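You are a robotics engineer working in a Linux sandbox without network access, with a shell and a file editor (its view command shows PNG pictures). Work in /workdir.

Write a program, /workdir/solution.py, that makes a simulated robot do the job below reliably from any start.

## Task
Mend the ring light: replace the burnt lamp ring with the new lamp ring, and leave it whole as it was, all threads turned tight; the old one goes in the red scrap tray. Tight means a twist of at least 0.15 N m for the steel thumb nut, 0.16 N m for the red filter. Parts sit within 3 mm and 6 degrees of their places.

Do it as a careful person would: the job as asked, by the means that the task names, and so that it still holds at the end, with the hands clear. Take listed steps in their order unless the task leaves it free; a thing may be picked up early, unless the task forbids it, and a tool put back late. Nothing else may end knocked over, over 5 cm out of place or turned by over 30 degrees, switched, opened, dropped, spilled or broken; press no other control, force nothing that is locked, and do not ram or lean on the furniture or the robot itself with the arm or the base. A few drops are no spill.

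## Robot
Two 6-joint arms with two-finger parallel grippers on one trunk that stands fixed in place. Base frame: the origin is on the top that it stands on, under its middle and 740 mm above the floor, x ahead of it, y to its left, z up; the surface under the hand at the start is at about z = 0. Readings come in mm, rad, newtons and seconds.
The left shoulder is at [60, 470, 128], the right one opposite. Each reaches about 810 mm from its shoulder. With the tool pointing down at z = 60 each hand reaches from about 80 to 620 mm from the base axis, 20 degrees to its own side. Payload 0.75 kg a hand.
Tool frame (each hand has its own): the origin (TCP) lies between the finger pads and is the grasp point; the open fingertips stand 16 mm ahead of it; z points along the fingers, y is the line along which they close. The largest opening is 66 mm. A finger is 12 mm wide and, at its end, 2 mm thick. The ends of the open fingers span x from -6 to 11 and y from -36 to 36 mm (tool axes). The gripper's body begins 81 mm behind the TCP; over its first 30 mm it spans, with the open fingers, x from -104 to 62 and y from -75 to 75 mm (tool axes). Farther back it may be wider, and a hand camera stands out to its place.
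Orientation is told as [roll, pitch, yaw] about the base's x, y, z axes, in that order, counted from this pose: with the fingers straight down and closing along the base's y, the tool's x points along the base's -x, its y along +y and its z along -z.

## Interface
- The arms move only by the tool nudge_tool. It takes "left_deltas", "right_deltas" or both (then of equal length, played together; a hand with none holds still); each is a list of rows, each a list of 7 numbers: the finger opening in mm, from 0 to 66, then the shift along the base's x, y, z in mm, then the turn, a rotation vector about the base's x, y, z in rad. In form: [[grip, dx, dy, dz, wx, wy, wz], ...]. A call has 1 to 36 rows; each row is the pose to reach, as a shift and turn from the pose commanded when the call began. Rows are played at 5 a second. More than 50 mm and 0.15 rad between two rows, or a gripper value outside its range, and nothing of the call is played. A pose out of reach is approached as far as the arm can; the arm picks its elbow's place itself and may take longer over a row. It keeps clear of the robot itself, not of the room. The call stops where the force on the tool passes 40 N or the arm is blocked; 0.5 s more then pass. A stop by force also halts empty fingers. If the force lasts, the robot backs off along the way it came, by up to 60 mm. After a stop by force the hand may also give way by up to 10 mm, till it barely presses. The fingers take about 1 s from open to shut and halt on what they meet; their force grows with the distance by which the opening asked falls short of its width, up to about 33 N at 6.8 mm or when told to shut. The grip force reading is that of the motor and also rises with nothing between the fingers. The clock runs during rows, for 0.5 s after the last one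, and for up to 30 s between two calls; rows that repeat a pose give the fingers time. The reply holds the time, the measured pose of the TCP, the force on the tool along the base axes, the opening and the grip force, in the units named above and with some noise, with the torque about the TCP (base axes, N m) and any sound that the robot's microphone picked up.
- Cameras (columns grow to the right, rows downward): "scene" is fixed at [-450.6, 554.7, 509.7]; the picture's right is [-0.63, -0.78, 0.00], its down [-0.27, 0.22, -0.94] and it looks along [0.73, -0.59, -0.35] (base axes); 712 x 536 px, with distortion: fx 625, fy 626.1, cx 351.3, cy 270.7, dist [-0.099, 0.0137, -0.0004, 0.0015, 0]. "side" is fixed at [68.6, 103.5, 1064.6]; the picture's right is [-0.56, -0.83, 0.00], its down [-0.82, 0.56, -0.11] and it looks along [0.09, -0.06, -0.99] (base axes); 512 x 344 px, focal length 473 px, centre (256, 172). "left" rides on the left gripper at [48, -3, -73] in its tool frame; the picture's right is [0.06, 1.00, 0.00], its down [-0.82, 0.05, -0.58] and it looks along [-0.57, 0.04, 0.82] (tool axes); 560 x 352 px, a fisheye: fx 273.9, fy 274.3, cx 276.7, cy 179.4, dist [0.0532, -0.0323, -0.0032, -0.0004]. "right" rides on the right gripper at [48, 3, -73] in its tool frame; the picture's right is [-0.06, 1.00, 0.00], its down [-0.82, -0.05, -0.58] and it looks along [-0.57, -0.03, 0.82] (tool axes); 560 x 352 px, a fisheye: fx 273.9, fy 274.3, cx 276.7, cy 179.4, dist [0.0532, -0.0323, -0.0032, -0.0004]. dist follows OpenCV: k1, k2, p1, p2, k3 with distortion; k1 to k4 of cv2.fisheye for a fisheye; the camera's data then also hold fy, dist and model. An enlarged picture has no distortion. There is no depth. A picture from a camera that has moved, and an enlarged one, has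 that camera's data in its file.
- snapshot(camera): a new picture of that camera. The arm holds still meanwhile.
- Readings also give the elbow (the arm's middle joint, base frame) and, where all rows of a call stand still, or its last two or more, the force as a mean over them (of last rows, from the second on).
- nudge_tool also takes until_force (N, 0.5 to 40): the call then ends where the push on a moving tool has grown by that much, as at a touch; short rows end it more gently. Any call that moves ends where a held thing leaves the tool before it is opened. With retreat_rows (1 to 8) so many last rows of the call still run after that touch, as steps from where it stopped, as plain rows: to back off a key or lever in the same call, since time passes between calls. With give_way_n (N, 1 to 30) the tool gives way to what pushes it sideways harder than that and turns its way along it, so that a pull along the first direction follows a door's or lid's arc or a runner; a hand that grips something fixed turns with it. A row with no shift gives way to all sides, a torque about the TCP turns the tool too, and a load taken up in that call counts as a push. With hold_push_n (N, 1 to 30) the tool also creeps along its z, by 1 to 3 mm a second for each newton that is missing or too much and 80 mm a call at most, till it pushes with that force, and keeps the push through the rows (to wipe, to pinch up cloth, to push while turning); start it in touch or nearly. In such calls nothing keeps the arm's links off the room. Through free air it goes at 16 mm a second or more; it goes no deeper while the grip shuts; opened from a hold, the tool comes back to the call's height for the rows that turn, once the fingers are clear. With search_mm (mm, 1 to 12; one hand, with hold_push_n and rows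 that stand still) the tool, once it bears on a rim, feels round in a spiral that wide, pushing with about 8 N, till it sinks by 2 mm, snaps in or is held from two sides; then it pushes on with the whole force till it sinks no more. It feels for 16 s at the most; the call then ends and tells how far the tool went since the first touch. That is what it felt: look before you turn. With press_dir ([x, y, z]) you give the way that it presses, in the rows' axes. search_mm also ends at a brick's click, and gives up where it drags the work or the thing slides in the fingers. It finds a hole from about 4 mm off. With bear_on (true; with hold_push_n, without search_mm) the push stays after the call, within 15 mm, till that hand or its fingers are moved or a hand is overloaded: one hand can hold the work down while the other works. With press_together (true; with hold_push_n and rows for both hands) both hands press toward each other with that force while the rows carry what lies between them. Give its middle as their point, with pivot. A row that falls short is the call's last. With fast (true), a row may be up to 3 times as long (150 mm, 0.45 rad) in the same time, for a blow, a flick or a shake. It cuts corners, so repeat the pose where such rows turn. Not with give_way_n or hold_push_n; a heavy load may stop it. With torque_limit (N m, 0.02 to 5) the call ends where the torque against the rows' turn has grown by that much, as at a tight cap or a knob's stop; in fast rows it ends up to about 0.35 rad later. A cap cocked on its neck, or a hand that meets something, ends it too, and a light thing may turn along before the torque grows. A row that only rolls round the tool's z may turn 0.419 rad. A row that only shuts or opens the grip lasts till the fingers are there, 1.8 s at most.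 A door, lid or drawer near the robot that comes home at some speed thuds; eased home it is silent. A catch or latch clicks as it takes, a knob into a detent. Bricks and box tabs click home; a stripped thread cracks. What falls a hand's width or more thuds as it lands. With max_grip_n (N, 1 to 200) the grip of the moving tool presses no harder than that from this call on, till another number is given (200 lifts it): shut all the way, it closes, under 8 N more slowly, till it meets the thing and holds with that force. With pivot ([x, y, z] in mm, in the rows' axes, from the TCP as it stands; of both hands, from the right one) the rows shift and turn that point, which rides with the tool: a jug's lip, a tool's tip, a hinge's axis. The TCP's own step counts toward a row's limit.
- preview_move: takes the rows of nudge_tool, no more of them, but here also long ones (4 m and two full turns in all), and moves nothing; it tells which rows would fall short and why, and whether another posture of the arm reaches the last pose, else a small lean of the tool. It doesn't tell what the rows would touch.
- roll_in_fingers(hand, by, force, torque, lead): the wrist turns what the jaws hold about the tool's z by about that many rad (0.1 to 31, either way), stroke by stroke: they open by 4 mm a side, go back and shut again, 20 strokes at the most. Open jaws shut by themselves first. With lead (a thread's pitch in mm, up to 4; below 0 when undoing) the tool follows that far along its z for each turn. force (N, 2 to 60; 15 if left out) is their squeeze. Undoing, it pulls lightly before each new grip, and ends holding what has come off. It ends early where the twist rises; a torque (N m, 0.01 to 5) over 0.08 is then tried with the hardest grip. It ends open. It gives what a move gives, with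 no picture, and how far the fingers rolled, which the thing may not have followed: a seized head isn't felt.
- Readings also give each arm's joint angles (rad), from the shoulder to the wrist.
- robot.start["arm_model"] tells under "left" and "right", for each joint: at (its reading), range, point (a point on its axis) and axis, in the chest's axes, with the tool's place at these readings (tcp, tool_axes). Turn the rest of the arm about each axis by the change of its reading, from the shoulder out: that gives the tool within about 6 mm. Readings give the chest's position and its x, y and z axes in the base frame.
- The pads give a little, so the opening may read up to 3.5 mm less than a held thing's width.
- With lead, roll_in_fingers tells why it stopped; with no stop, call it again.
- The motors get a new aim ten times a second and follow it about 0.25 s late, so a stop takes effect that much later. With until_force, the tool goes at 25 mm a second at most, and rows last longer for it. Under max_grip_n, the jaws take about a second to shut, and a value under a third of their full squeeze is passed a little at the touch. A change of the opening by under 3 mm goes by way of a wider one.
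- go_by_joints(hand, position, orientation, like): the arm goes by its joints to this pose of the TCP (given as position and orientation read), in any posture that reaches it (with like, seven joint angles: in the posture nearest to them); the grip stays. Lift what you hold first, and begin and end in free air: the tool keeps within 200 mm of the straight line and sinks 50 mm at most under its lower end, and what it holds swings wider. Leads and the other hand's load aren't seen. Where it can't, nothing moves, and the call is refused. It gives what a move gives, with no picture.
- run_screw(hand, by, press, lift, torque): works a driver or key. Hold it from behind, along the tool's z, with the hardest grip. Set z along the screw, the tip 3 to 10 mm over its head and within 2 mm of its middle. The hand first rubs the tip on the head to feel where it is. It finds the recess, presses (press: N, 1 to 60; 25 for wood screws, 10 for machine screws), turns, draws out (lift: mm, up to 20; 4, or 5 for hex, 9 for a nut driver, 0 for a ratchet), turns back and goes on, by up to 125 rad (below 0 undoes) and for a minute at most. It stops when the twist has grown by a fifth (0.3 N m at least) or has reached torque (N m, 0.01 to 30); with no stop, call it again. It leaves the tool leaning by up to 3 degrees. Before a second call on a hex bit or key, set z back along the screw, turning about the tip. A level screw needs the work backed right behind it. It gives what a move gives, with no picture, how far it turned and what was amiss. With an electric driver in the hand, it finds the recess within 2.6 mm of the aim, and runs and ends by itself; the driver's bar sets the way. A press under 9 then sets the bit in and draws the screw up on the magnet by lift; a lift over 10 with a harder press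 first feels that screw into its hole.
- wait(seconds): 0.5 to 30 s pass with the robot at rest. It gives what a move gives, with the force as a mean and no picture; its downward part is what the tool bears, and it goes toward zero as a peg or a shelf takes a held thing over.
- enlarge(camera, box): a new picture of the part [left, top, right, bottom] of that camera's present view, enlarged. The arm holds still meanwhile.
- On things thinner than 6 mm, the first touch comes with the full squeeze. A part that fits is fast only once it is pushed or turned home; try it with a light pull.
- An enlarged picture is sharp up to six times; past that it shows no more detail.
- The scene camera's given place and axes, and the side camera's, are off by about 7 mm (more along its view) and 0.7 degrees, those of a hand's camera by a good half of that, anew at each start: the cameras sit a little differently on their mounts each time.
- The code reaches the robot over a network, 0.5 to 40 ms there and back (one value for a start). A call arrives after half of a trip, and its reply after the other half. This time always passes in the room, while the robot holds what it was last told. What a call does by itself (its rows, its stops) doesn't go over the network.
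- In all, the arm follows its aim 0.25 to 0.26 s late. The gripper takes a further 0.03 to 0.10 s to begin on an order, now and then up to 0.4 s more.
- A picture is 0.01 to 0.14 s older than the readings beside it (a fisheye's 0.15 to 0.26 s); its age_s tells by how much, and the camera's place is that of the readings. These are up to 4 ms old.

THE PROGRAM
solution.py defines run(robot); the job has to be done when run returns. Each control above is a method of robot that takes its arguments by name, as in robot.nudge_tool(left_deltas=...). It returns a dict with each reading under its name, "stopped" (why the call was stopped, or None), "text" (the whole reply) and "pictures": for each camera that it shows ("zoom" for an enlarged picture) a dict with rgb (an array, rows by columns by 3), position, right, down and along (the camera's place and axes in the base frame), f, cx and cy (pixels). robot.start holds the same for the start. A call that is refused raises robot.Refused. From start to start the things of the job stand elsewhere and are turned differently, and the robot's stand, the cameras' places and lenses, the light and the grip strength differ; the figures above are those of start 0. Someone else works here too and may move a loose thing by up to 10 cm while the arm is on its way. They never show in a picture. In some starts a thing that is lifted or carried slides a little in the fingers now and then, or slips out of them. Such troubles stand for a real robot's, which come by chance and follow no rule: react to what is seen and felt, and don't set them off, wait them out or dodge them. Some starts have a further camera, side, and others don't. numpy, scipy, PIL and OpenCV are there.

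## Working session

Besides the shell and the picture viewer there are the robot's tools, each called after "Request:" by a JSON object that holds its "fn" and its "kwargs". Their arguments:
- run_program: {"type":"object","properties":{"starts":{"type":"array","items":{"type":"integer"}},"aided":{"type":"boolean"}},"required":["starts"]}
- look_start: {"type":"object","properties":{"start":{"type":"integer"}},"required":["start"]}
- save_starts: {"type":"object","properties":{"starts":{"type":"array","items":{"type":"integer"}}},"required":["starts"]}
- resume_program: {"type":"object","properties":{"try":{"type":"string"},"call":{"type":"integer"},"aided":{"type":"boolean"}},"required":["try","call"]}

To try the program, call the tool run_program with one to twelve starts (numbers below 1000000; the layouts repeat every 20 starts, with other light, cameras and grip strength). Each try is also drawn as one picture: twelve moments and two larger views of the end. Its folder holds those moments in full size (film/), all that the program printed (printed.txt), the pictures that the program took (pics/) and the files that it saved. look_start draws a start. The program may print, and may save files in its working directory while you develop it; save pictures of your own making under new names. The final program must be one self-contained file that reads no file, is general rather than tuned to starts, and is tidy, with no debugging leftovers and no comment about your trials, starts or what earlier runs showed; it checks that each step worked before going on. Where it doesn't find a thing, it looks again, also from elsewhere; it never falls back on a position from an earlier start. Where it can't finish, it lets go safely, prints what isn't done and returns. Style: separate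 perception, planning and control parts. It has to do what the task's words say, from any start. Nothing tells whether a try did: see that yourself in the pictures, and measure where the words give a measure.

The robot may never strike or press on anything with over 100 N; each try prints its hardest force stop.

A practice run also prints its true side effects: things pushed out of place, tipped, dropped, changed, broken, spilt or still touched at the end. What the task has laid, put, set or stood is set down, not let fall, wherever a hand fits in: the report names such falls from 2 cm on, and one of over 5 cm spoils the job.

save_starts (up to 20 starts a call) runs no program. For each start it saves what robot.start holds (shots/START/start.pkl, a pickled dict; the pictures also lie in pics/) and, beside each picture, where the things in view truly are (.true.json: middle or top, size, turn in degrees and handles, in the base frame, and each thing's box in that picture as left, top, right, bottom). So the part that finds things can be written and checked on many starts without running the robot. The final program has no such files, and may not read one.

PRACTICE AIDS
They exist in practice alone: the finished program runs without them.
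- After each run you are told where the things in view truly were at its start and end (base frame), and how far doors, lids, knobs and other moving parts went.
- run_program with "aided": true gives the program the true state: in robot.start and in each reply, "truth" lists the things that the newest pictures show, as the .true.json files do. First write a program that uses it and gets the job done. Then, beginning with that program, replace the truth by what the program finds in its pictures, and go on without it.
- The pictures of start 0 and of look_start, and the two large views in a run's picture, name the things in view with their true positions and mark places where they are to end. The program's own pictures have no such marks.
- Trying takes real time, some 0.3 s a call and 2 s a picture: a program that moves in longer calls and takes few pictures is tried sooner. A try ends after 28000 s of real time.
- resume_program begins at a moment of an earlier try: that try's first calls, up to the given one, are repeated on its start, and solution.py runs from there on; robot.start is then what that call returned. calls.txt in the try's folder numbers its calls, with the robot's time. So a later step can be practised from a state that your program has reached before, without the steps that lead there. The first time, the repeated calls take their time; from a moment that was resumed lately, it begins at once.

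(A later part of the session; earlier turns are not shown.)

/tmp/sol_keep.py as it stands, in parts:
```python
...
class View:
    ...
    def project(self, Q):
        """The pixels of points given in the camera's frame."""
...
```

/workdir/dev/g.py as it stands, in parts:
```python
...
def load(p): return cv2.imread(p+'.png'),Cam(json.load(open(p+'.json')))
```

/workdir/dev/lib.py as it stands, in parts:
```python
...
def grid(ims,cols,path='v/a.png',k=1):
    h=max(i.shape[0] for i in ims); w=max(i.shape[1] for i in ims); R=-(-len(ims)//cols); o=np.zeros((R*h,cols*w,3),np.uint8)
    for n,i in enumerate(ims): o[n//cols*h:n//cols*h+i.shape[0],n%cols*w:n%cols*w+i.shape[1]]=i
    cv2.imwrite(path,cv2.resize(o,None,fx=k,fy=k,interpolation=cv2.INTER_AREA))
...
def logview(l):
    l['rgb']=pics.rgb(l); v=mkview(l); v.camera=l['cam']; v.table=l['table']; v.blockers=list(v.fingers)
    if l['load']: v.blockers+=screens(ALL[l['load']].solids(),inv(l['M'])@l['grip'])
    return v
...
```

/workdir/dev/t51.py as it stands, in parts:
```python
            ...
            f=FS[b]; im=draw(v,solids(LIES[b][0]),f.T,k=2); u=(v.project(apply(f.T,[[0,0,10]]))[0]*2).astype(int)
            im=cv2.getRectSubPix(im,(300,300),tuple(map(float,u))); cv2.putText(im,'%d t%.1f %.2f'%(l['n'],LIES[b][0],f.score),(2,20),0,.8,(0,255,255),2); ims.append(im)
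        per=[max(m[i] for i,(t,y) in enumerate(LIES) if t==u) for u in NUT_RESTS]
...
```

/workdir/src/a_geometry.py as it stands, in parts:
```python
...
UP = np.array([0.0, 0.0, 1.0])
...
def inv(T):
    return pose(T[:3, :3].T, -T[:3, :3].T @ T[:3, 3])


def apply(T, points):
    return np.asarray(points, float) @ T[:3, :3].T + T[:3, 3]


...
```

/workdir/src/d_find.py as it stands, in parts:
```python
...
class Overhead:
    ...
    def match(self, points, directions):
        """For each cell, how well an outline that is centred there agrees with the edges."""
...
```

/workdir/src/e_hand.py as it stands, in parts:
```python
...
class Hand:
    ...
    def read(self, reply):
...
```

Request:
{"fn": "run_program", "kwargs": {"starts": [3,10,4,7,1,6], "aided": true}}

```text
start 3: the program ran to its end; ended at 1138 s after 723 calls; force stops 0; side effects: rl nut0 on the floor; picture: runs/029_start3/film.png
truly, at the start (base frame, mm): lamp ring middle [153.0, -113.0, 7.0], turned -78.0 degrees; reflector ring middle [310.0, 30.0, 82.0], turned -90.0 degrees; diffuser ring middle [310.0, 30.0, 93.0], turned -90.0 degrees; polariser ring middle [310.0, 30.0, 103.0], turned -90.0 degrees; lamp clamp middle [310.0, 30.0, 113.0], turned -90.0 degrees; steel thumb nut middle [310.0, 73.0, 125.0], turned -90.0 degrees; steel thumb nut middle [310.0, -13.0, 125.0], turned -90.0 degrees; red filter middle [310.0, 30.0, 124.0], turned -90.0 degrees; burnt lamp ring middle [310.0, 30.0, 69.0], turned -90.0 degrees; red scrap tray top [280.0, -270.0, 4.0], turned -90.0 degrees; scrap tray middle [280.0, -270.0, 14.0], turned -90.0 degrees; ring light leaflet middle [573.0, -61.0, 133.0], turned -93.0 degrees
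truly, at the end (base frame, mm): lamp ring middle [153.0, -113.0, 7.0], turned -78.0 degrees; reflector ring middle [310.0, 30.0, 82.0], turned -90.0 degrees; diffuser ring middle [310.0, 30.0, 93.0], turned -90.0 degrees; polariser ring middle [310.0, 30.0, 103.0], turned -90.0 degrees; lamp clamp middle [310.0, 30.0, 113.0], turned -90.0 degrees; steel thumb nut middle [-279.0, 169.0, -732.0], turned -57.0 degrees; steel thumb nut middle [310.0, -13.0, 125.0], turned -90.0 degrees; red filter middle [310.0, 30.0, 124.0], turned -90.0 degrees; burnt lamp ring middle [310.0, 30.0, 69.0], turned -90.0 degrees; red scrap tray top [280.0, -270.0, 4.0], turned -90.0 degrees; pen pot middle [650.0, -470.0, 49.0], turned -90.0 degrees; steel parts dish middle [620.0, -740.0, 21.0], turned -90.0 degrees; scrap tray middle [280.0, -270.0, 14.0], turned -90.0 degrees; notebook middle [600.0, 490.0, 7.0], turned -82.0 degrees; ring light leaflet middle [573.0, -61.0, 133.0], turned -93.0 degrees
dropped 118
Amiss: the left thumb nut is not in the fingers.
Amiss: no hand can get at the left thumb nut.
Amiss: no hand can get at the left thumb nut.
Amiss: no hand can get at the left thumb nut.
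Amiss: no hand can get at the left thumb nut.
Amiss: no hand can get at the left thumb nut.
CRASH Trouble('this step failed again and again')

start 10: the program ran to its end; ended at 1322 s after 852 calls; force stops 0; side effects: none; picture: runs/029_start10/film.png
truly, at the start (base frame, mm): lamp ring middle [81.0, -75.0, 7.0], turned -164.0 degrees; reflector ring middle [210.0, 80.0, 82.0], turned -90.0 degrees; diffuser ring middle [210.0, 80.0, 93.0], turned -90.0 degrees; polariser ring middle [210.0, 80.0, 103.0], turned -90.0 degrees; lamp clamp middle [210.0, 80.0, 113.0], turned -90.0 degrees; steel thumb nut middle [210.0, 123.0, 125.0], turned -90.0 degrees; steel thumb nut middle [210.0, 37.0, 125.0], turned -90.0 degrees; red filter middle [210.0, 80.0, 124.0], turned -90.0 degrees; burnt lamp ring middle [210.0, 80.0, 69.0], turned -90.0 degrees; red scrap tray top [246.0, -56.0, 4.0], turned -66.0 degrees; ring light leaflet middle [483.0, 190.0, 133.0], turned -84.0 degrees; scrap tray middle [246.0, -56.0, 14.0], turned -66.0 degrees
truly, at the end (base frame, mm): lamp ring middle [81.0, -75.0, 7.0], turned -164.0 degrees; reflector ring middle [210.0, 80.0, 82.0], turned -90.0 degrees; diffuser ring middle [210.0, 80.0, 93.0], turned -90.0 degrees; polariser ring middle [210.0, 80.0, 103.0], turned -90.0 degrees; lamp clamp middle [210.0, 80.0, 113.0], turned -90.0 degrees; steel thumb nut middle [210.0, 123.0, 125.0], turned -90.0 degrees; steel thumb nut middle [256.0, 234.0, 8.0], turned -166.0 degrees; red filter middle [210.0, 80.0, 124.0], turned -90.0 degrees; burnt lamp ring middle [210.0, 80.0, 69.0], turned -90.0 degrees; red scrap tray top [239.0, -66.0, 4.0], turned -63.0 degrees; ring light leaflet middle [483.0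, 190.0, 133.0], turned -84.0 degrees; scrap tray middle [239.0, -66.0, 14.0], turned -63.0 degrees; pen pot middle [550.0, -420.0, 49.0], turned -90.0 degrees; notebook middle [500.0, 540.0, 7.0], turned -82.0 degrees; steel parts dish middle [520.0, -690.0, 21.0], turned -90.0 degrees
dropped 108
Amiss: the right thumb nut is not in the fingers.
recovered 231 [([256.0, 234.0, 8.0], 38.0, 0)]
dropped 244
Amiss: the right thumb nut is not in the fingers.
recovered 448 [([256.0, 235.0, 8.0], 94.0, 0)]
dropped 462
Amiss: the right thumb nut is not in the fingers.
recovered 515 [([255.0, 233.0, 8.0], 160.0, 0)]
dropped 528
Amiss: the right thumb nut is not in the fingers.
Amiss: stopped in row 3 (left hand): the held thing left the tool; the commanded pose is now the measured one.
Amiss: the right thumb nut is not in the fingers.
recovered 850 [([256.0, 234.0, 8.0], -166.0, 0)]

start 4: the program ran to its end; ended at 625 s after 378 calls; force stops 0; side effects: none; picture: runs/029_start4/film.png
truly, at the start (base frame, mm): lamp ring middle [337.0, 149.0, 7.0], turned -112.0 degrees; reflector ring middle [260.0, 80.0, 82.0], turned -90.0 degrees; diffuser ring middle [260.0, 80.0, 93.0], turned -90.0 degrees; polariser ring middle [260.0, 80.0, 103.0], turned -90.0 degrees; lamp clamp middle [260.0, 80.0, 113.0], turned -90.0 degrees; steel thumb nut middle [260.0, 123.0, 125.0], turned -90.0 degrees; steel thumb nut middle [260.0, 37.0, 125.0], turned -90.0 degrees; red filter middle [260.0, 80.0, 124.0], turned -90.0 degrees; burnt lamp ring middle [260.0, 80.0, 69.0], turned -90.0 degrees; red scrap tray top [230.0, -220.0, 4.0], turned -90.0 degrees; ring light leaflet middle [507.0, 2.0, 133.0], turned -94.0 degrees; scrap tray middle [230.0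, -220.0, 14.0], turned -90.0 degrees
truly, at the end (base frame, mm): lamp ring middle [337.0, 149.0, 7.0], turned -112.0 degrees; reflector ring middle [260.0, 80.0, 82.0], turned -90.0 degrees; diffuser ring middle [260.0, 80.0, 93.0], turned -90.0 degrees; polariser ring middle [260.0, 80.0, 103.0], turned -90.0 degrees; lamp clamp middle [260.0, 80.0, 113.0], turned -90.0 degrees; steel thumb nut middle [44.0, 32.0, 12.0], turned 108.0 degrees; steel thumb nut middle [260.0, 37.0, 125.0], turned -90.0 degrees; red filter middle [260.0, 80.0, 124.0], turned -90.0 degrees; burnt lamp ring middle [260.0, 80.0, 69.0], turned -90.0 degrees; red scrap tray top [230.0, -220.0, 4.0], turned -90.0 degrees; scrap tray middle [230.0, -220.0, 14.0], turned -90.0 degrees; pen pot middle [600.0, -420.0, 49.0], turned -90.0 degrees
dropped 112
Amiss: the left thumb nut is not in the fingers.
recovered 216 [([316.0, 230.0, 8.0], 46.0, 0)]
dropped 230
Amiss: the left thumb nut is not in the fingers.
Amiss: no hand can get at the left thumb nut.
Amiss: no hand can get at the left thumb nut.
Amiss: no hand can get at the left thumb nut.
Amiss: no hand can get at the left thumb nut.
Amiss: no hand can get at the left thumb nut.
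CRASH Trouble('this step failed again and again')

start 7: the program ran to its end; ended at 480 s after 293 calls; force stops 0; side effects: none; picture: runs/029_start7/film.png
truly, at the start (base frame, mm): lamp ring middle [323.0, -118.0, 7.0], turned -15.0 degrees; reflector ring middle [360.0, 30.0, 82.0], turned -90.0 degrees; diffuser ring middle [360.0, 30.0, 93.0], turned -90.0 degrees; polariser ring middle [360.0, 30.0, 103.0], turned -90.0 degrees; lamp clamp middle [360.0, 30.0, 113.0], turned -90.0 degrees; steel thumb nut middle [360.0, 73.0, 125.0], turned -90.0 degrees; steel thumb nut middle [360.0, -13.0, 125.0], turned -90.0 degrees; red filter middle [360.0, 30.0, 124.0], turned -90.0 degrees; burnt lamp ring middle [360.0, 30.0, 69.0], turned -90.0 degrees; red scrap tray top [259.0, 2.0, 4.0], turned -87.0 degrees; scrap tray middle [259.0, 2.0, 14.0], turned -87.0 degrees; ring light leaflet middle [545.0, -26.0, 133.0], turned -103.0 degrees
truly, at the end (base frame, mm): lamp ring middle [323.0, -118.0, 7.0], turned -15.0 degrees; reflector ring middle [360.0, 30.0, 82.0], turned -90.0 degrees; diffuser ring middle [360.0, 30.0, 93.0], turned -90.0 degrees; polariser ring middle [360.0, 30.0, 103.0], turned -90.0 degrees; lamp clamp middle [360.0, 30.0, 113.0], turned -90.0 degrees; steel thumb nut middle [280.0, -37.0, 12.0], turned 43.0 degrees; steel thumb nut middle [360.0, -13.0, 125.0], turned -90.0 degrees; red filter middle [360.0, 30.0, 124.0], turned -90.0 degrees; burnt lamp ring middle [360.0, 30.0, 69.0], turned -90.0 degrees; red scrap tray top [259.0, 2.0, 4.0], turned -87.0 degrees; scrap tray middle [259.0, 2.0, 14.0], turned -87.0 degrees; ring light leaflet middle [545.0, -26.0, 133.0], turned -103.0 degrees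; notebook middle [650.0, 490.0, 7.0], turned -82.0 degrees
dropped 112
Amiss: the left thumb nut is not in the fingers.
Amiss: no hand can get at the left thumb nut.
Amiss: no hand can get at the left thumb nut.
Amiss: no hand can get at the left thumb nut.
Amiss: no hand can get at the left thumb nut.
Amiss: no hand can get at the left thumb nut.
CRASH Trouble('this step failed again and again')

start 1: the program ran to its end; ended at 534 s after 346 calls; force stops 0; side effects: none; picture: runs/029_start1/film.png
truly, at the start (base frame, mm): lamp ring middle [226.0, -146.0, 7.0], turned -85.0 degrees; reflector ring middle [260.0, 30.0, 82.0], turned -90.0 degrees; diffuser ring middle [260.0, 30.0, 93.0], turned -90.0 degrees; polariser ring middle [260.0, 30.0, 103.0], turned -90.0 degrees; lamp clamp middle [260.0, 30.0, 113.0], turned -90.0 degrees; steel thumb nut middle [260.0, 73.0, 125.0], turned -90.0 degrees; steel thumb nut middle [260.0, -13.0, 125.0], turned -90.0 degrees; red filter middle [260.0, 30.0, 124.0], turned -90.0 degrees; burnt lamp ring middle [260.0, 30.0, 69.0], turned -90.0 degrees; red scrap tray top [230.0, -270.0, 4.0], turned -90.0 degrees; ring light leaflet middle [443.0, 60.0, 133.0], turned -97.0 degrees; scrap tray middle [230.0, -270.0, 14.0], turned -90.0 degrees
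truly, at the end (base frame, mm): lamp ring middle [226.0, -146.0, 7.0], turned -85.0 degrees; reflector ring middle [260.0, 30.0, 82.0], turned -90.0 degrees; diffuser ring middle [260.0, 30.0, 93.0], turned -90.0 degrees; polariser ring middle [260.0, 30.0, 103.0], turned -90.0 degrees; lamp clamp middle [260.0, 30.0, 113.0], turned -90.0 degrees; steel thumb nut middle [260.0, 73.0, 125.0], turned -90.0 degrees; steel thumb nut middle [226.0, 5.0, 16.0], turned -43.0 degrees; red filter middle [260.0, 30.0, 124.0], turned -90.0 degrees; burnt lamp ring middle [260.0, 30.0, 69.0], turned -90.0 degrees; red scrap tray top [230.0, -270.0, 4.0], turned -90.0 degrees; ring light leaflet middle [470.0, 58.0, 133.0], turned -91.0 degrees; scrap tray middle [230.0, -270.0, 14.0], turned -90.0 degrees; pen pot middle [600.0, -470.0, 49.0], turned -90.0 degrees
dropped 108
Amiss: the right thumb nut is not in the fingers.
recovered 185 [([145.0, -137.0, 8.0], -36.0, 0)]
dropped 199
Amiss: the right thumb nut is not in the fingers.
Amiss: no hand can get at the right thumb nut.
Amiss: no hand can get at the right thumb nut.
Amiss: no hand can get at the right thumb nut.
Amiss: no hand can get at the right thumb nut.
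Amiss: no hand can get at the right thumb nut.
CRASH Trouble('this step failed again and again')

start 6: the program ran to its end; ended at 972 s after 610 calls; force stops 4, the hardest at 118 N; side effects: none; picture: runs/029_start6/film.png
truly, at the start (base frame, mm): lamp ring middle [177.0, 14.0, 7.0], turned -29.0 degrees; reflector ring middle [260.0, 80.0, 82.0], turned -90.0 degrees; diffuser ring middle [260.0, 80.0, 93.0], turned -90.0 degrees; polariser ring middle [260.0, 80.0, 103.0], turned -90.0 degrees; lamp clamp middle [260.0, 80.0, 113.0], turned -90.0 degrees; steel thumb nut middle [260.0, 123.0, 125.0], turned -90.0 degrees; steel thumb nut middle [260.0, 37.0, 125.0], turned -90.0 degrees; red filter middle [260.0, 80.0, 124.0], turned -90.0 degrees; burnt lamp ring middle [260.0, 80.0, 69.0], turned -90.0 degrees; red scrap tray top [230.0, -220.0, 4.0], turned -90.0 degrees; ring light leaflet middle [477.0, 67.0, 133.0], turned -85.0 degrees; scrap tray middle [230.0, -220.0, 14.0], turned -90.0 degrees
truly, at the end (base frame, mm): lamp ring middle [177.0, 14.0, 7.0], turned -29.0 degrees; reflector ring middle [260.0, 80.0, 82.0], turned -90.0 degrees; diffuser ring middle [260.0, 80.0, 93.0], turned -90.0 degrees; polariser ring middle [260.0, 80.0, 103.0], turned -90.0 degrees; lamp clamp middle [260.0, 80.0, 113.0], turned -90.0 degrees; steel thumb nut middle [260.0, 123.0, 125.0], turned -90.0 degrees; steel thumb nut middle [41.0, 18.0, 8.0], turned -136.0 degrees; red filter middle [260.0, 80.0, 124.0], turned -90.0 degrees; burnt lamp ring middle [260.0, 80.0, 69.0], turned -90.0 degrees; red scrap tray top [230.0, -220.0, 4.0], turned -90.0 degrees; pen pot middle [600.0, -420.0, 49.0], turned -90.0 degrees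; steel parts dish middle [570.0, -690.0, 21.0], turned -90.0 degrees; notebook middle [550.0, 540.0, 7.0], turned -82.0 degrees
dropped 107
Amiss: the right thumb nut is not in the fingers.
recovered 205 [([117.0, 148.0, 8.0], -43.0, 0)]
dropped 218
Amiss: the right thumb nut is not in the fingers.
Amiss: no hand can get at the right thumb nut.
Amiss: stopped in row 6 (right hand): the force on the tool passed its limit at 65 N (the readings are from after the stop); the commanded pose is now the measured one.
Amiss: stopped in row 7 (right hand): the force on the tool passed its limit at 118 N (the readings are from after the stop); the commanded pose is now the measured one.
Amiss: stopped in row 6 (right hand): the force on the tool passed its limit at 63 N (the readings are from after the stop); the commanded pose is now the measured one.
Amiss: stopped in row 6 (right hand): the force on the tool passed its limit at 56 N (the readings are from after the stop); the commanded pose is now the measured one.
CRASH Trouble('this step failed again and again')
```

```bash
cd /workdir; sed -n '/DROPPED/,$p' runs/029_start6/log.txt | grep -v "  ways" | tail -75 | cut -c1-190
```

```text
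 458  743    find right thumb nut None tilt 1.57 [([260.0, 123.0, 125.0], -90.0, 0), ([41.0, 18.0, 8.0], -136.0, 0)]
 459  748    travel left [461.6 295.1 200. ]/26 [-1.   0.2  0.4] 
 461  748    find right thumb nut None tilt 1.57 [([260.0, 123.0, 125.0], -90.0, 0), ([41.0, 18.0, 8.0], -136.0, 0)]
 463  755    travel right [ 290. -210.  320.]/-0 [ 1.2  0.5 -0. ] 
 476  755    find right thumb nut [ 574.2 -397.3    0. ]/-1 tilt 0.79 [([260.0, 123.0, 125.0], -90.0, 0), ([41.0, 18.0, 8.0], -136.0, 0)]
 477  772    travel right [ 529.5 -402.6  200. ]/7 [ 1.9  3.  -2.1] 
 479  772    find right thumb nut [ 586.  -381.7    0. ]/-0 tilt 3.14 [([260.0, 123.0, 125.0], -90.0, 0), ([41.0, 18.0, 8.0], -136.0, 0)]
 480  776    travel right [ 539.3 -368.9  200. ]/-39 [ 0.  -0.8 -0.3] 
 482  776    find right thumb nut [ 580.5 -422.9    0. ]/-0 tilt 3.14 [([260.0, 123.0, 125.0], -90.0, 0), ([41.0, 18.0, 8.0], -136.0, 0)]
 483  781    travel right [ 546.9 -433.   200. ]/53 [-0.6  1.5 -0.2] 
 485  781    find right thumb nut [ 595.7 -356.3    0. ]/-0 tilt 3.14 [([260.0, 123.0, 125.0], -90.0, 0), ([41.0, 18.0, 8.0], -136.0, 0)]
 486  788    travel right [ 100. -220.  320.]/-0 [-1.4 -0.2  1.1] 
 499  788    find right thumb nut [257.7 142.4   0. ]/-0 tilt 0.00 [([260.0, 123.0, 125.0], -90.0, 0), ([41.0, 18.0, 8.0], -136.0, 0)]
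 501  809    travel left [233.6 180.5 200. ]/-58 [0.3 0.2 1.3] 
 503  809    find right thumb nut None tilt 0.00 [([260.0, 123.0, 125.0], -90.0, 0), ([41.0, 18.0, 8.0], -136.0, 0)]
 504  813    travel left [268.2 186.2 200. ]/-104 [-0.7  1.   0.9] 
 506  813    find right thumb nut None tilt 0.00 [([260.0, 123.0, 125.0], -90.0, 0), ([41.0, 18.0, 8.0], -136.0, 0)]
 507  818    travel left [213.6 151.7 200. ]/-12 [1.2 0.2 1.1] 
 509  818    find right thumb nut None tilt 0.00 [([260.0, 123.0, 125.0], -90.0, 0), ([41.0, 18.0, 8.0], -136.0, 0)]
 511  826    travel right [270. -20. 290.]/-0 [ 0.3 -2.3  3.9] 
 524  826    find right thumb nut None tilt 0.00 [([260.0, 123.0, 125.0], -90.0, 0), ([41.0, 18.0, 8.0], -136.0, 0)]
 525  845    travel right [190. -60. 290.]/150 [ 1.   0.9 -2.5] 
 538  845    find right thumb nut [273.1 235.8   0. ]/176 tilt 0.79 [([260.0, 123.0, 125.0], -90.0, 0), ([41.0, 18.0, 8.0], -136.0, 0)]
 540  866    travel left [242.4 268.7 200. ]/-47 [0.1 2.7 0. ] 
 542  866    find right thumb nut None tilt 0.79 [([260.0, 123.0, 125.0], -90.0, 0), ([41.0, 18.0, 8.0], -136.0, 0)]
 543  870    travel left [275.3 280.7 200. ]/-93 [-0.2 -0.  -0.1] 
 545  870    find right thumb nut None tilt 0.79 [([260.0, 123.0, 125.0], -90.0, 0), ([41.0, 18.0, 8.0], -136.0, 0)]
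 546  875    travel left [228.1 236.7 200. ]/-1 [-0.5  0.5  0.3] 
 548  875    find right thumb nut None tilt 0.79 [([260.0, 123.0, 125.0], -90.0, 0), ([41.0, 18.0, 8.0], -136.0, 0)]
 550  885    travel right [  20. -200.  300.]/120 [-0.3 -0.1  0. ] 
 563  885    find right thumb nut [348.6 167.1   0. ]/-13 tilt 0.79 [([260.0, 123.0, 125.0], -90.0, 0), ([41.0, 18.0, 8.0], -136.0, 0)]
 565  906    travel left [317.3 199.4 200. ]/-46 [1.  1.1 1. ] 
 567  906    find right thumb nut None tilt 0.79 [([260.0, 123.0, 125.0], -90.0, 0), ([41.0, 18.0, 8.0], -136.0, 0)]
 568  910    travel left [350. 212. 200.]/-92 [-0.  -0.7  0.2] 
 570  910    find right thumb nut None tilt 0.79 [([260.0, 123.0, 125.0], -90.0, 0), ([41.0, 18.0, 8.0], -136.0, 0)]
 571  916    travel left [303.6 167.1 200. ]/-0 [0.9 0.3 0.4] 
 573  916    find right thumb nut None tilt 0.79 [([260.0, 123.0, 125.0], -90.0, 0), ([41.0, 18.0, 8.0], -136.0, 0)]
 575  922    travel right [ 330. -420.  300.]/-0 [ 1.  -0.5  0.2] 
 588  922    find right thumb nut [ 640.4 -366.9    0. ]/-0 tilt 3.14 [([260.0, 123.0, 125.0], -90.0, 0), ([41.0, 18.0, 8.0], -136.0, 0)]
 589  938    travel right [ 574.4 -377.3  200. ]/9 [ 0.  -0.8 -0.8] 
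 591  938    find right thumb nut [ 629.1 -365.5    0. ]/-0 tilt 3.14 [([260.0, 123.0, 125.0], -90.0, 0), ([41.0, 18.0, 8.0], -136.0, 0)]
 592  942    travel right [ 568.8 -347.7  200. ]/-37 [ 1.4 -0.5 -1.1] 
 594  942    find right thumb nut [ 655.  -399.7    0. ]/-0 tilt 3.14 [([260.0, 123.0, 125.0], -90.0, 0), ([41.0, 18.0, 8.0], -136.0, 0)]
 595  947    travel right [ 578.2 -407.2  200. ]/55 [-0.7  0.3  0.1] 
 597  947    find right thumb nut [ 601.9 -340.7    0. ]/-0 tilt 3.14 [([260.0, 123.0, 125.0], -90.0, 0), ([41.0, 18.0, 8.0], -136.0, 0)]
 597  947  > fetch left right thumb nut
 598  951   travel right [ 573.9 -374.5  200. ]/9 [-0.6 -1.4  0.7] 
 600  951   find right thumb nut [ 636.3 -366.4    0. ]/-0 tilt 3.14 [([260.0, 123.0, 125.0], -90.0, 0), ([41.0, 18.0, 8.0], -136.0, 0)]
 601  955   travel right [ 568.1 -344.3  200. ]/-37 [ 0.5 -0.9 -3.5] 
 603  955   find right thumb nut [ 654.3 -400.4    0. ]/-0 tilt 3.14 [([260.0, 123.0, 125.0], -90.0, 0), ([41.0, 18.0, 8.0], -136.0, 0)]
 604  961   travel right [ 578. -405.  200.]/55 [-0.9  1.9  0.9] 
 606  961   find right thumb nut [ 609.1 -336.1    0. ]/0 tilt 3.14 [([260.0, 123.0, 125.0], -90.0, 0), ([41.0, 18.0, 8.0], -136.0, 0)]
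 606  961  ! fetch no hand can get at the right thumb nut
 606  961  > clear_hands
 606  961  > fetch left right thumb nut
 606  961   > pick_up right right thumb nut
 607  964    STOPPED stopped in row 6 (right hand): the force on the tool passed its limit at 65 N (the reading [-0.1, 1.0, -0.6] [-1.6, -1.3, 6.3] [272.3, 423.2, 260.0] [615.6, -402.6, 176.
 607  964    ! move stopped in row 6 (right hand): the force on the tool passed its limit at 65 N (the readings are from after the stop); the commanded pose is now the measured one
 607  964  > clear_hands
 607  964  > fetch left right thumb nut
 607  964   > pick_up right right thumb nut
 608  967    STOPPED stopped in row 7 (right hand): the force on the tool passed its limit at 118 N (the readin [0.0, -0.1, -0.4] [-3.4, -1.9, 4.7] [272.4, 423.2, 260.0] [617.4, -402.0, 175.
 608  967    ! move stopped in row 7 (right hand): the force on the tool passed its limit at 118 N (the readings are from after the stop); the commanded pose is now the measured one
 608  967  > clear_hands
 608  967  > fetch left right thumb nut
 608  967   > pick_up right right thumb nut
 609  969    STOPPED stopped in row 6 (right hand): the force on the tool passed its limit at 63 N (the reading [-0.3, 0.1, -0.2] [3.6, 0.6, 6.6] [272.4, 423.1, 260.0] [619.9, -397.1, 179.3]
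 609  969    ! move stopped in row 6 (right hand): the force on the tool passed its limit at 63 N (the readings are from after the stop); the commanded pose is now the measured one
 609  969  > clear_hands
 609  969  > fetch left right thumb nut
 609  969   > pick_up right right thumb nut
 610  972    STOPPED stopped in row 6 (right hand): the force on the tool passed its limit at 56 N (the reading [0.6, -0.1, 0.6] [2.3, 0.3, 6.4] [272.4, 423.1, 260.0] [620.0, -398.7, 182.3]
 610  972    ! move stopped in row 6 (right hand): the force on the tool passed its limit at 56 N (the readings are from after the stop); the commanded pose is now the measured one
 610  972  Trouble('this step failed again and again')
 610  972  cpu 344.118584361
```

View /workdir/runs/029_start6/film.png

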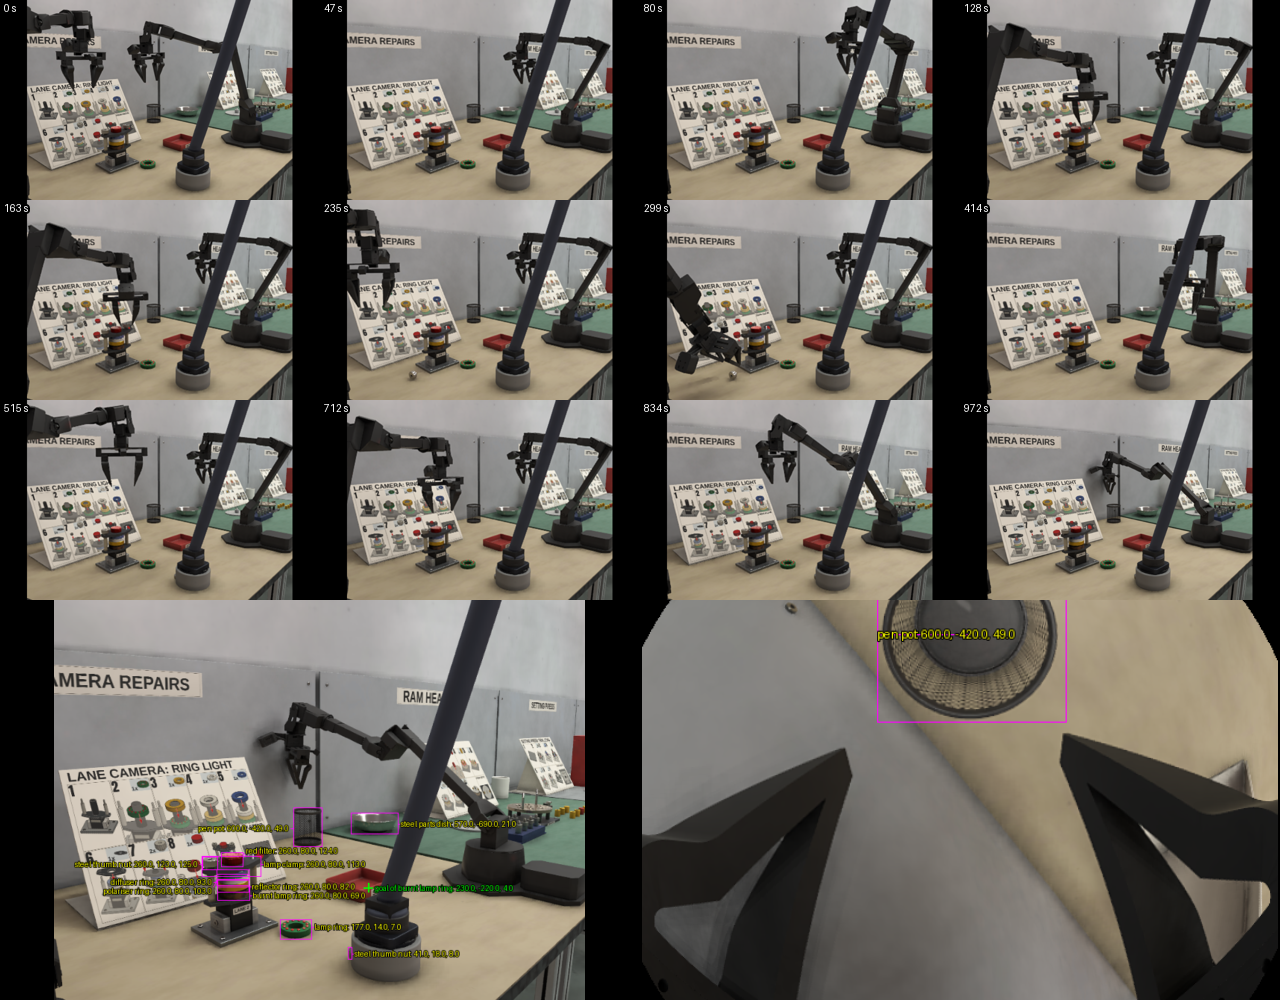

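```bash
cd /workdir; for s in 7 1 4 3; do echo == $s; tac runs/029_start$s/log.txt | sed '/DROPPED/q' | tac | grep -E "find|DROPPED|fetch|!" | sed -E 's/, \(\[[0-9. ,-]*125.0\], -90.0, 0\)//; s/\(\[[0-9. ,-]*125.0\], -90.0, 0\), //' | head -14 | cut -c1-150; done; cat > dev/t53.py <<'E'
exec(open('/workdir/dev/lib.py').read())
import re,glob
rows=[]
for run in sorted(glob.glob('runs/029_*')):
    L=pics.load(run); E={}
    for ln in open(run+'/log.txt'):
        m=re.match(r' *(\d+) .* ways .* e(-?\d+) t([\d.]+) \[([^\]]*)\]/(-?\d+)',ln)
        if m: E[int(m[1])]=(int(m[2]),float(m[3]),np.array(m[4].split(),float),float(m[5]))
    for l in L:
        if 'spot' in l and l['n'] in E and E[l['n']][0]>30:
            e,t,p,y=E[l['n']]; nuts=[np.array(u['centre']) for u in l['truth'] or [] if u['name']=='steel thumb nut' and u['centre'][2]<40]
            good=any(np.linalg.norm(n[:2]-p[:2])<40 for n in nuts); rows.append((run,l,e,t,p,y,good))
pickle.dump(rows,open('/tmp/rows.pkl','wb'))
print('true',sorted(r[2] for r in rows if r[-1])); print('false',sorted(r[2] for r in rows if not r[-1]))
E
python3 dev/t53.py
```

```text
== 7
 112  227  DROPPED at [259.6  -5.7   0. ]
 113  227  ! check_grip the left thumb nut is not in the fingers
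 131  236    find left thumb nut [ 479.6 -250.8    0. ]/32 tilt 1.57 [([280.0, -37.0, 12.0], 43.0, 180)]
 135  258    find left thumb nut None tilt 1.57 [([280.0, -37.0, 12.0], 43.0, 180)]
 138  262    find left thumb nut None tilt 1.57 [([280.0, -37.0, 12.0], 43.0, 180)]
 141  267    find left thumb nut None tilt 1.57 [([280.0, -37.0, 12.0], 43.0, 180)]
 156  276    find left thumb nut [-29.3  29.7   0. ]/6 tilt 1.57 [([280.0, -37.0, 12.0], 43.0, 180)]
 159  293    find left thumb nut None tilt 1.57 [([280.0, -37.0, 12.0], 43.0, 180)]
 164  297    ! travel the left hand does not get to [  7.  56. 200.]
 168  301    find left thumb nut None tilt 1.57 [([280.0, -37.0, 12.0], 43.0, 180)]
 173  306    ! travel the left hand does not get to [220.   9. 250.]
 178  310    ! travel the left hand does not get to [200. 110. 290.]
 183  317    ! travel the left hand does not get to [290. 210. 320.]
 188  324    ! travel the left hand does not get to [100. 220. 320.]
== 1
 199  342  DROPPED at [188.1 -98.9   0. ]
 200  342  ! check_grip the right thumb nut is not in the fingers
 218  351    find right thumb nut [-0.9  2.   0. ]/-74 tilt 1.57 [([226.0, 5.0, 16.0], -43.0, 0)]
 221  365    find right thumb nut None tilt 1.57 [([226.0, 5.0, 16.0], -43.0, 0)]
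 226  370    ! travel the right hand does not get to [-27. -35. 200.]
 230  373    ! travel the robot refused: it found no way there; nothing moved
 244  376    find right thumb nut [554.7 -77.6   0. ]/2 tilt 1.57 [([226.0, 5.0, 16.0], -43.0, 0)]
 247  391    find right thumb nut None tilt 1.57 [([226.0, 5.0, 16.0], -43.0, 0)]
 250  395    find right thumb nut None tilt 1.57 [([226.0, 5.0, 16.0], -43.0, 0)]
 253  400    find right thumb nut None tilt 1.57 [([226.0, 5.0, 16.0], -43.0, 0)]
 267  404    find right thumb nut [299.8  -0.9   0. ]/4 tilt 1.57 [([226.0, 5.0, 16.0], -43.0, 0)]
 270  418    find right thumb nut None tilt 1.57 [([226.0, 5.0, 16.0], -43.0, 0)]
 273  422    find right thumb nut None tilt 1.57 [([226.0, 5.0, 16.0], -43.0, 0)]
 276  427    find right thumb nut None tilt 1.57 [([226.0, 5.0, 16.0], -43.0, 0)]
== 4
 230  401  DROPPED at [108.7 148.    0. ]
 231  401  ! check_grip the left thumb nut is not in the fingers
 249  409    find left thumb nut [ -14.5 -113.1    0. ]/-104 tilt 1.57 [([44.0, 32.0, 12.0], 108.0, 90)]
 253  430    find left thumb nut None tilt 1.57 [([44.0, 32.0, 12.0], 108.0, 90)]
 256  433    find left thumb nut None tilt 1.57 [([44.0, 32.0, 12.0], 108.0, 90)]
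 259  438    find left thumb nut None tilt 1.57 [([44.0, 32.0, 12.0], 108.0, 90)]
 274  451    find left thumb nut [ 491.2 -195.5    0. ]/-17 tilt 0.79 [([44.0, 32.0, 12.0], 108.0, 90)]
 278  471    find left thumb nut None tilt 0.79 [([44.0, 32.0, 12.0], 108.0, 90)]
 281  475    find left thumb nut None tilt 0.79 [([44.0, 32.0, 12.0], 108.0, 90)]
 284  480    find left thumb nut None tilt 0.79 [([44.0, 32.0, 12.0], 108.0, 90)]
 299  488    find left thumb nut [ 471.  -231.2    0. ]/-138 tilt 1.57 [([44.0, 32.0, 12.0], 108.0, 90)]
 303  511    find left thumb nut None tilt 1.57 [([44.0, 32.0, 12.0], 108.0, 90)]
 306  516    find left thumb nut None tilt 1.57 [([44.0, 32.0, 12.0], 108.0, 90)]
 309  521    find left thumb nut None tilt 1.57 [([44.0, 32.0, 12.0], 108.0, 90)]
== 3
 118  236  DROPPED at [189.  160.2   0. ]
 119  236  ! check_grip the left thumb nut is not in the fingers
 137  245    find left thumb nut [ 428.2 -154.3    0. ]/-5 tilt 0.79 [([-279.0, 169.0, -732.0], -57.0, 180)]
 141  266    find left thumb nut None tilt 0.79 [([-279.0, 169.0, -732.0], -57.0, 180)]
 144  270    find left thumb nut None tilt 0.79 [([-279.0, 169.0, -732.0], -57.0, 180)]
 147  275    find left thumb nut None tilt 0.79 [([-279.0, 169.0, -732.0], -57.0, 180)]
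 162  285    find left thumb nut [356.7  18.7   0. ]/121 tilt 1.57 [([-279.0, 169.0, -732.0], -57.0, 180)]
 165  300    find left thumb nut None tilt 1.57 [([-279.0, 169.0, -732.0], -57.0, 180)]
 168  303    find left thumb nut None tilt 1.57 [([-279.0, 169.0, -732.0], -57.0, 180)]
 171  308    find left thumb nut None tilt 1.57 [([-279.0, 169.0, -732.0], -57.0, 180)]
 185  312    find left thumb nut [ 452.2 -121.5    0. ]/128 tilt 1.57 [([-279.0, 169.0, -732.0], -57.0, 180)]
 189  329    find left thumb nut None tilt 1.57 [([-279.0, 169.0, -732.0], -57.0, 180)]
 192  333    find left thumb nut None tilt 1.57 [([-279.0, 169.0, -732.0], -57.0, 180)]
 195  338    find left thumb nut None tilt 1.57 [([-279.0, 169.0, -732.0], -57.0, 180)]
true [35, 37, 38, 38, 39, 39, 40, 40, 42, 42, 42, 43, 44, 45, 46, 46, 47, 47, 47, 47, 48, 50, 50, 51, 53, 54, 54, 55, 56, 56, 57, 57, 57, 57, 57, 57, 58, 58, 58, 58, 58, 58, 59, 59, 59, 59, 59, 60, 60, 60, 61, 61, 61, 62, 62, 62, 64, 64, 65, 66, 66, 66, 66, 67, 67, 68, 69, 69, 70, 71, 71, 72, 73, 73, 74, 75, 75, 76, 76, 76, 77, 78, 79, 79, 79, 79, 80, 80, 80, 80, 80, 81, 81, 82, 82, 82, 82, 83, 83, 83, 83, 84, 88, 92, 93, 93, 93, 94, 98, 99, 99, 101, 102, 102, 104, 105, 107, 110, 112, 112, 113, 113, 114, 115, 116, 116, 117, 117, 118, 118, 118, 118, 118, 119, 119, 119, 122, 122, 122, 123, 124, 124, 125, 125, 125]
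false [31, 31, 31, 31, 31, 31, 31, 31, 31, 31, 31, 31, 31, 32, 32, 32, 32, 32, 32, 32, 32, 32, 33, 33, 33, 33, 33, 33, 33, 33, 33, 34, 34, 34, 34, 34, 34, 34, 34, 34, 35, 35, 35, 35, 35, 35, 35, 35, 35, 35, 36, 36, 36, 36, 36, 36, 36, 36, 36, 37, 37, 37, 37, 37, 37, 37, 37, 37, 38, 38, 38, 38, 38, 38, 38, 39, 39, 39, 39, 39, 39, 39, 40, 40, 40, 40, 40, 40, 40, 40, 41, 41, 41, 41, 41, 41, 41, 41, 41, 42, 42, 42, 42, 42, 42, 42, 42, 42, 42, 42, 43, 43, 43, 43, 43, 44, 44, 44, 44, 44, 44, 45, 45, 45, 45, 45, 46, 46, 46, 46, 46, 46, 47, 47, 47, 47, 47, 47, 47, 47, 48, 48, 48, 48, 48, 48, 48, 48, 48, 49, 49, 49, 49, 49, 49, 49, 50, 50, 51, 51, 52, 52, 52, 52, 52, 52, 52, 52, 53, 53, 53, 53, 53, 53, 54, 54, 54, 54, 55, 55, 55, 55, 55, 55, 55, 55, 56, 56, 56, 56, 56, 57, 57, 58, 58, 59, 59, 60, 61, 61, 61, 62, 62, 62, 62, 62, 64, 64, 65, 65, 65, 65, 66, 66, 66, 66, 66, 66, 67, 67, 67, 68, 69, 69, 70, 71, 72, 72, 73, 75, 76, 76, 76, 76, 77, 78, 78, 78, 79, 80, 80, 81, 81, 81, 81, 82, 83, 84, 85, 85, 86, 87, 90, 92, 94, 95, 95, 96, 108, 115, 119]
```

```bash
cd /workdir; cat > dev/t54.py <<'E'
exec(open('/workdir/dev/lib.py').read())
rows=pickle.load(open('/tmp/rows.pkl','rb')); ims=[]
F=sorted([r for r in rows if not r[-1]],key=lambda r:-r[2])[:100:2]; T=sorted([r for r in rows if r[-1]],key=lambda r:r[2])[:20]
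for run,l,e,t,p,y,good in F+T:
    v=logview(l); Q=apply(inv(l['cam']),[p+UP*10]); s=l['f'][0]/Q[0,2]; u=v.project(Q)[0]; r=int(36*s)
    im=cv2.resize(cv2.getRectSubPix(v.rgb[...,::-1].copy(),(2*r,2*r),tuple(map(float,u))),(140,140),interpolation=cv2.INTER_AREA)
    cv2.putText(im,'%d t%.1f'%(e,t),(2,14),0,.5,(0,255,0) if good else (0,0,255),2); ims.append(im)
grid(ims,10)
E
python3 dev/t54.py
```

```text
(no output)
```

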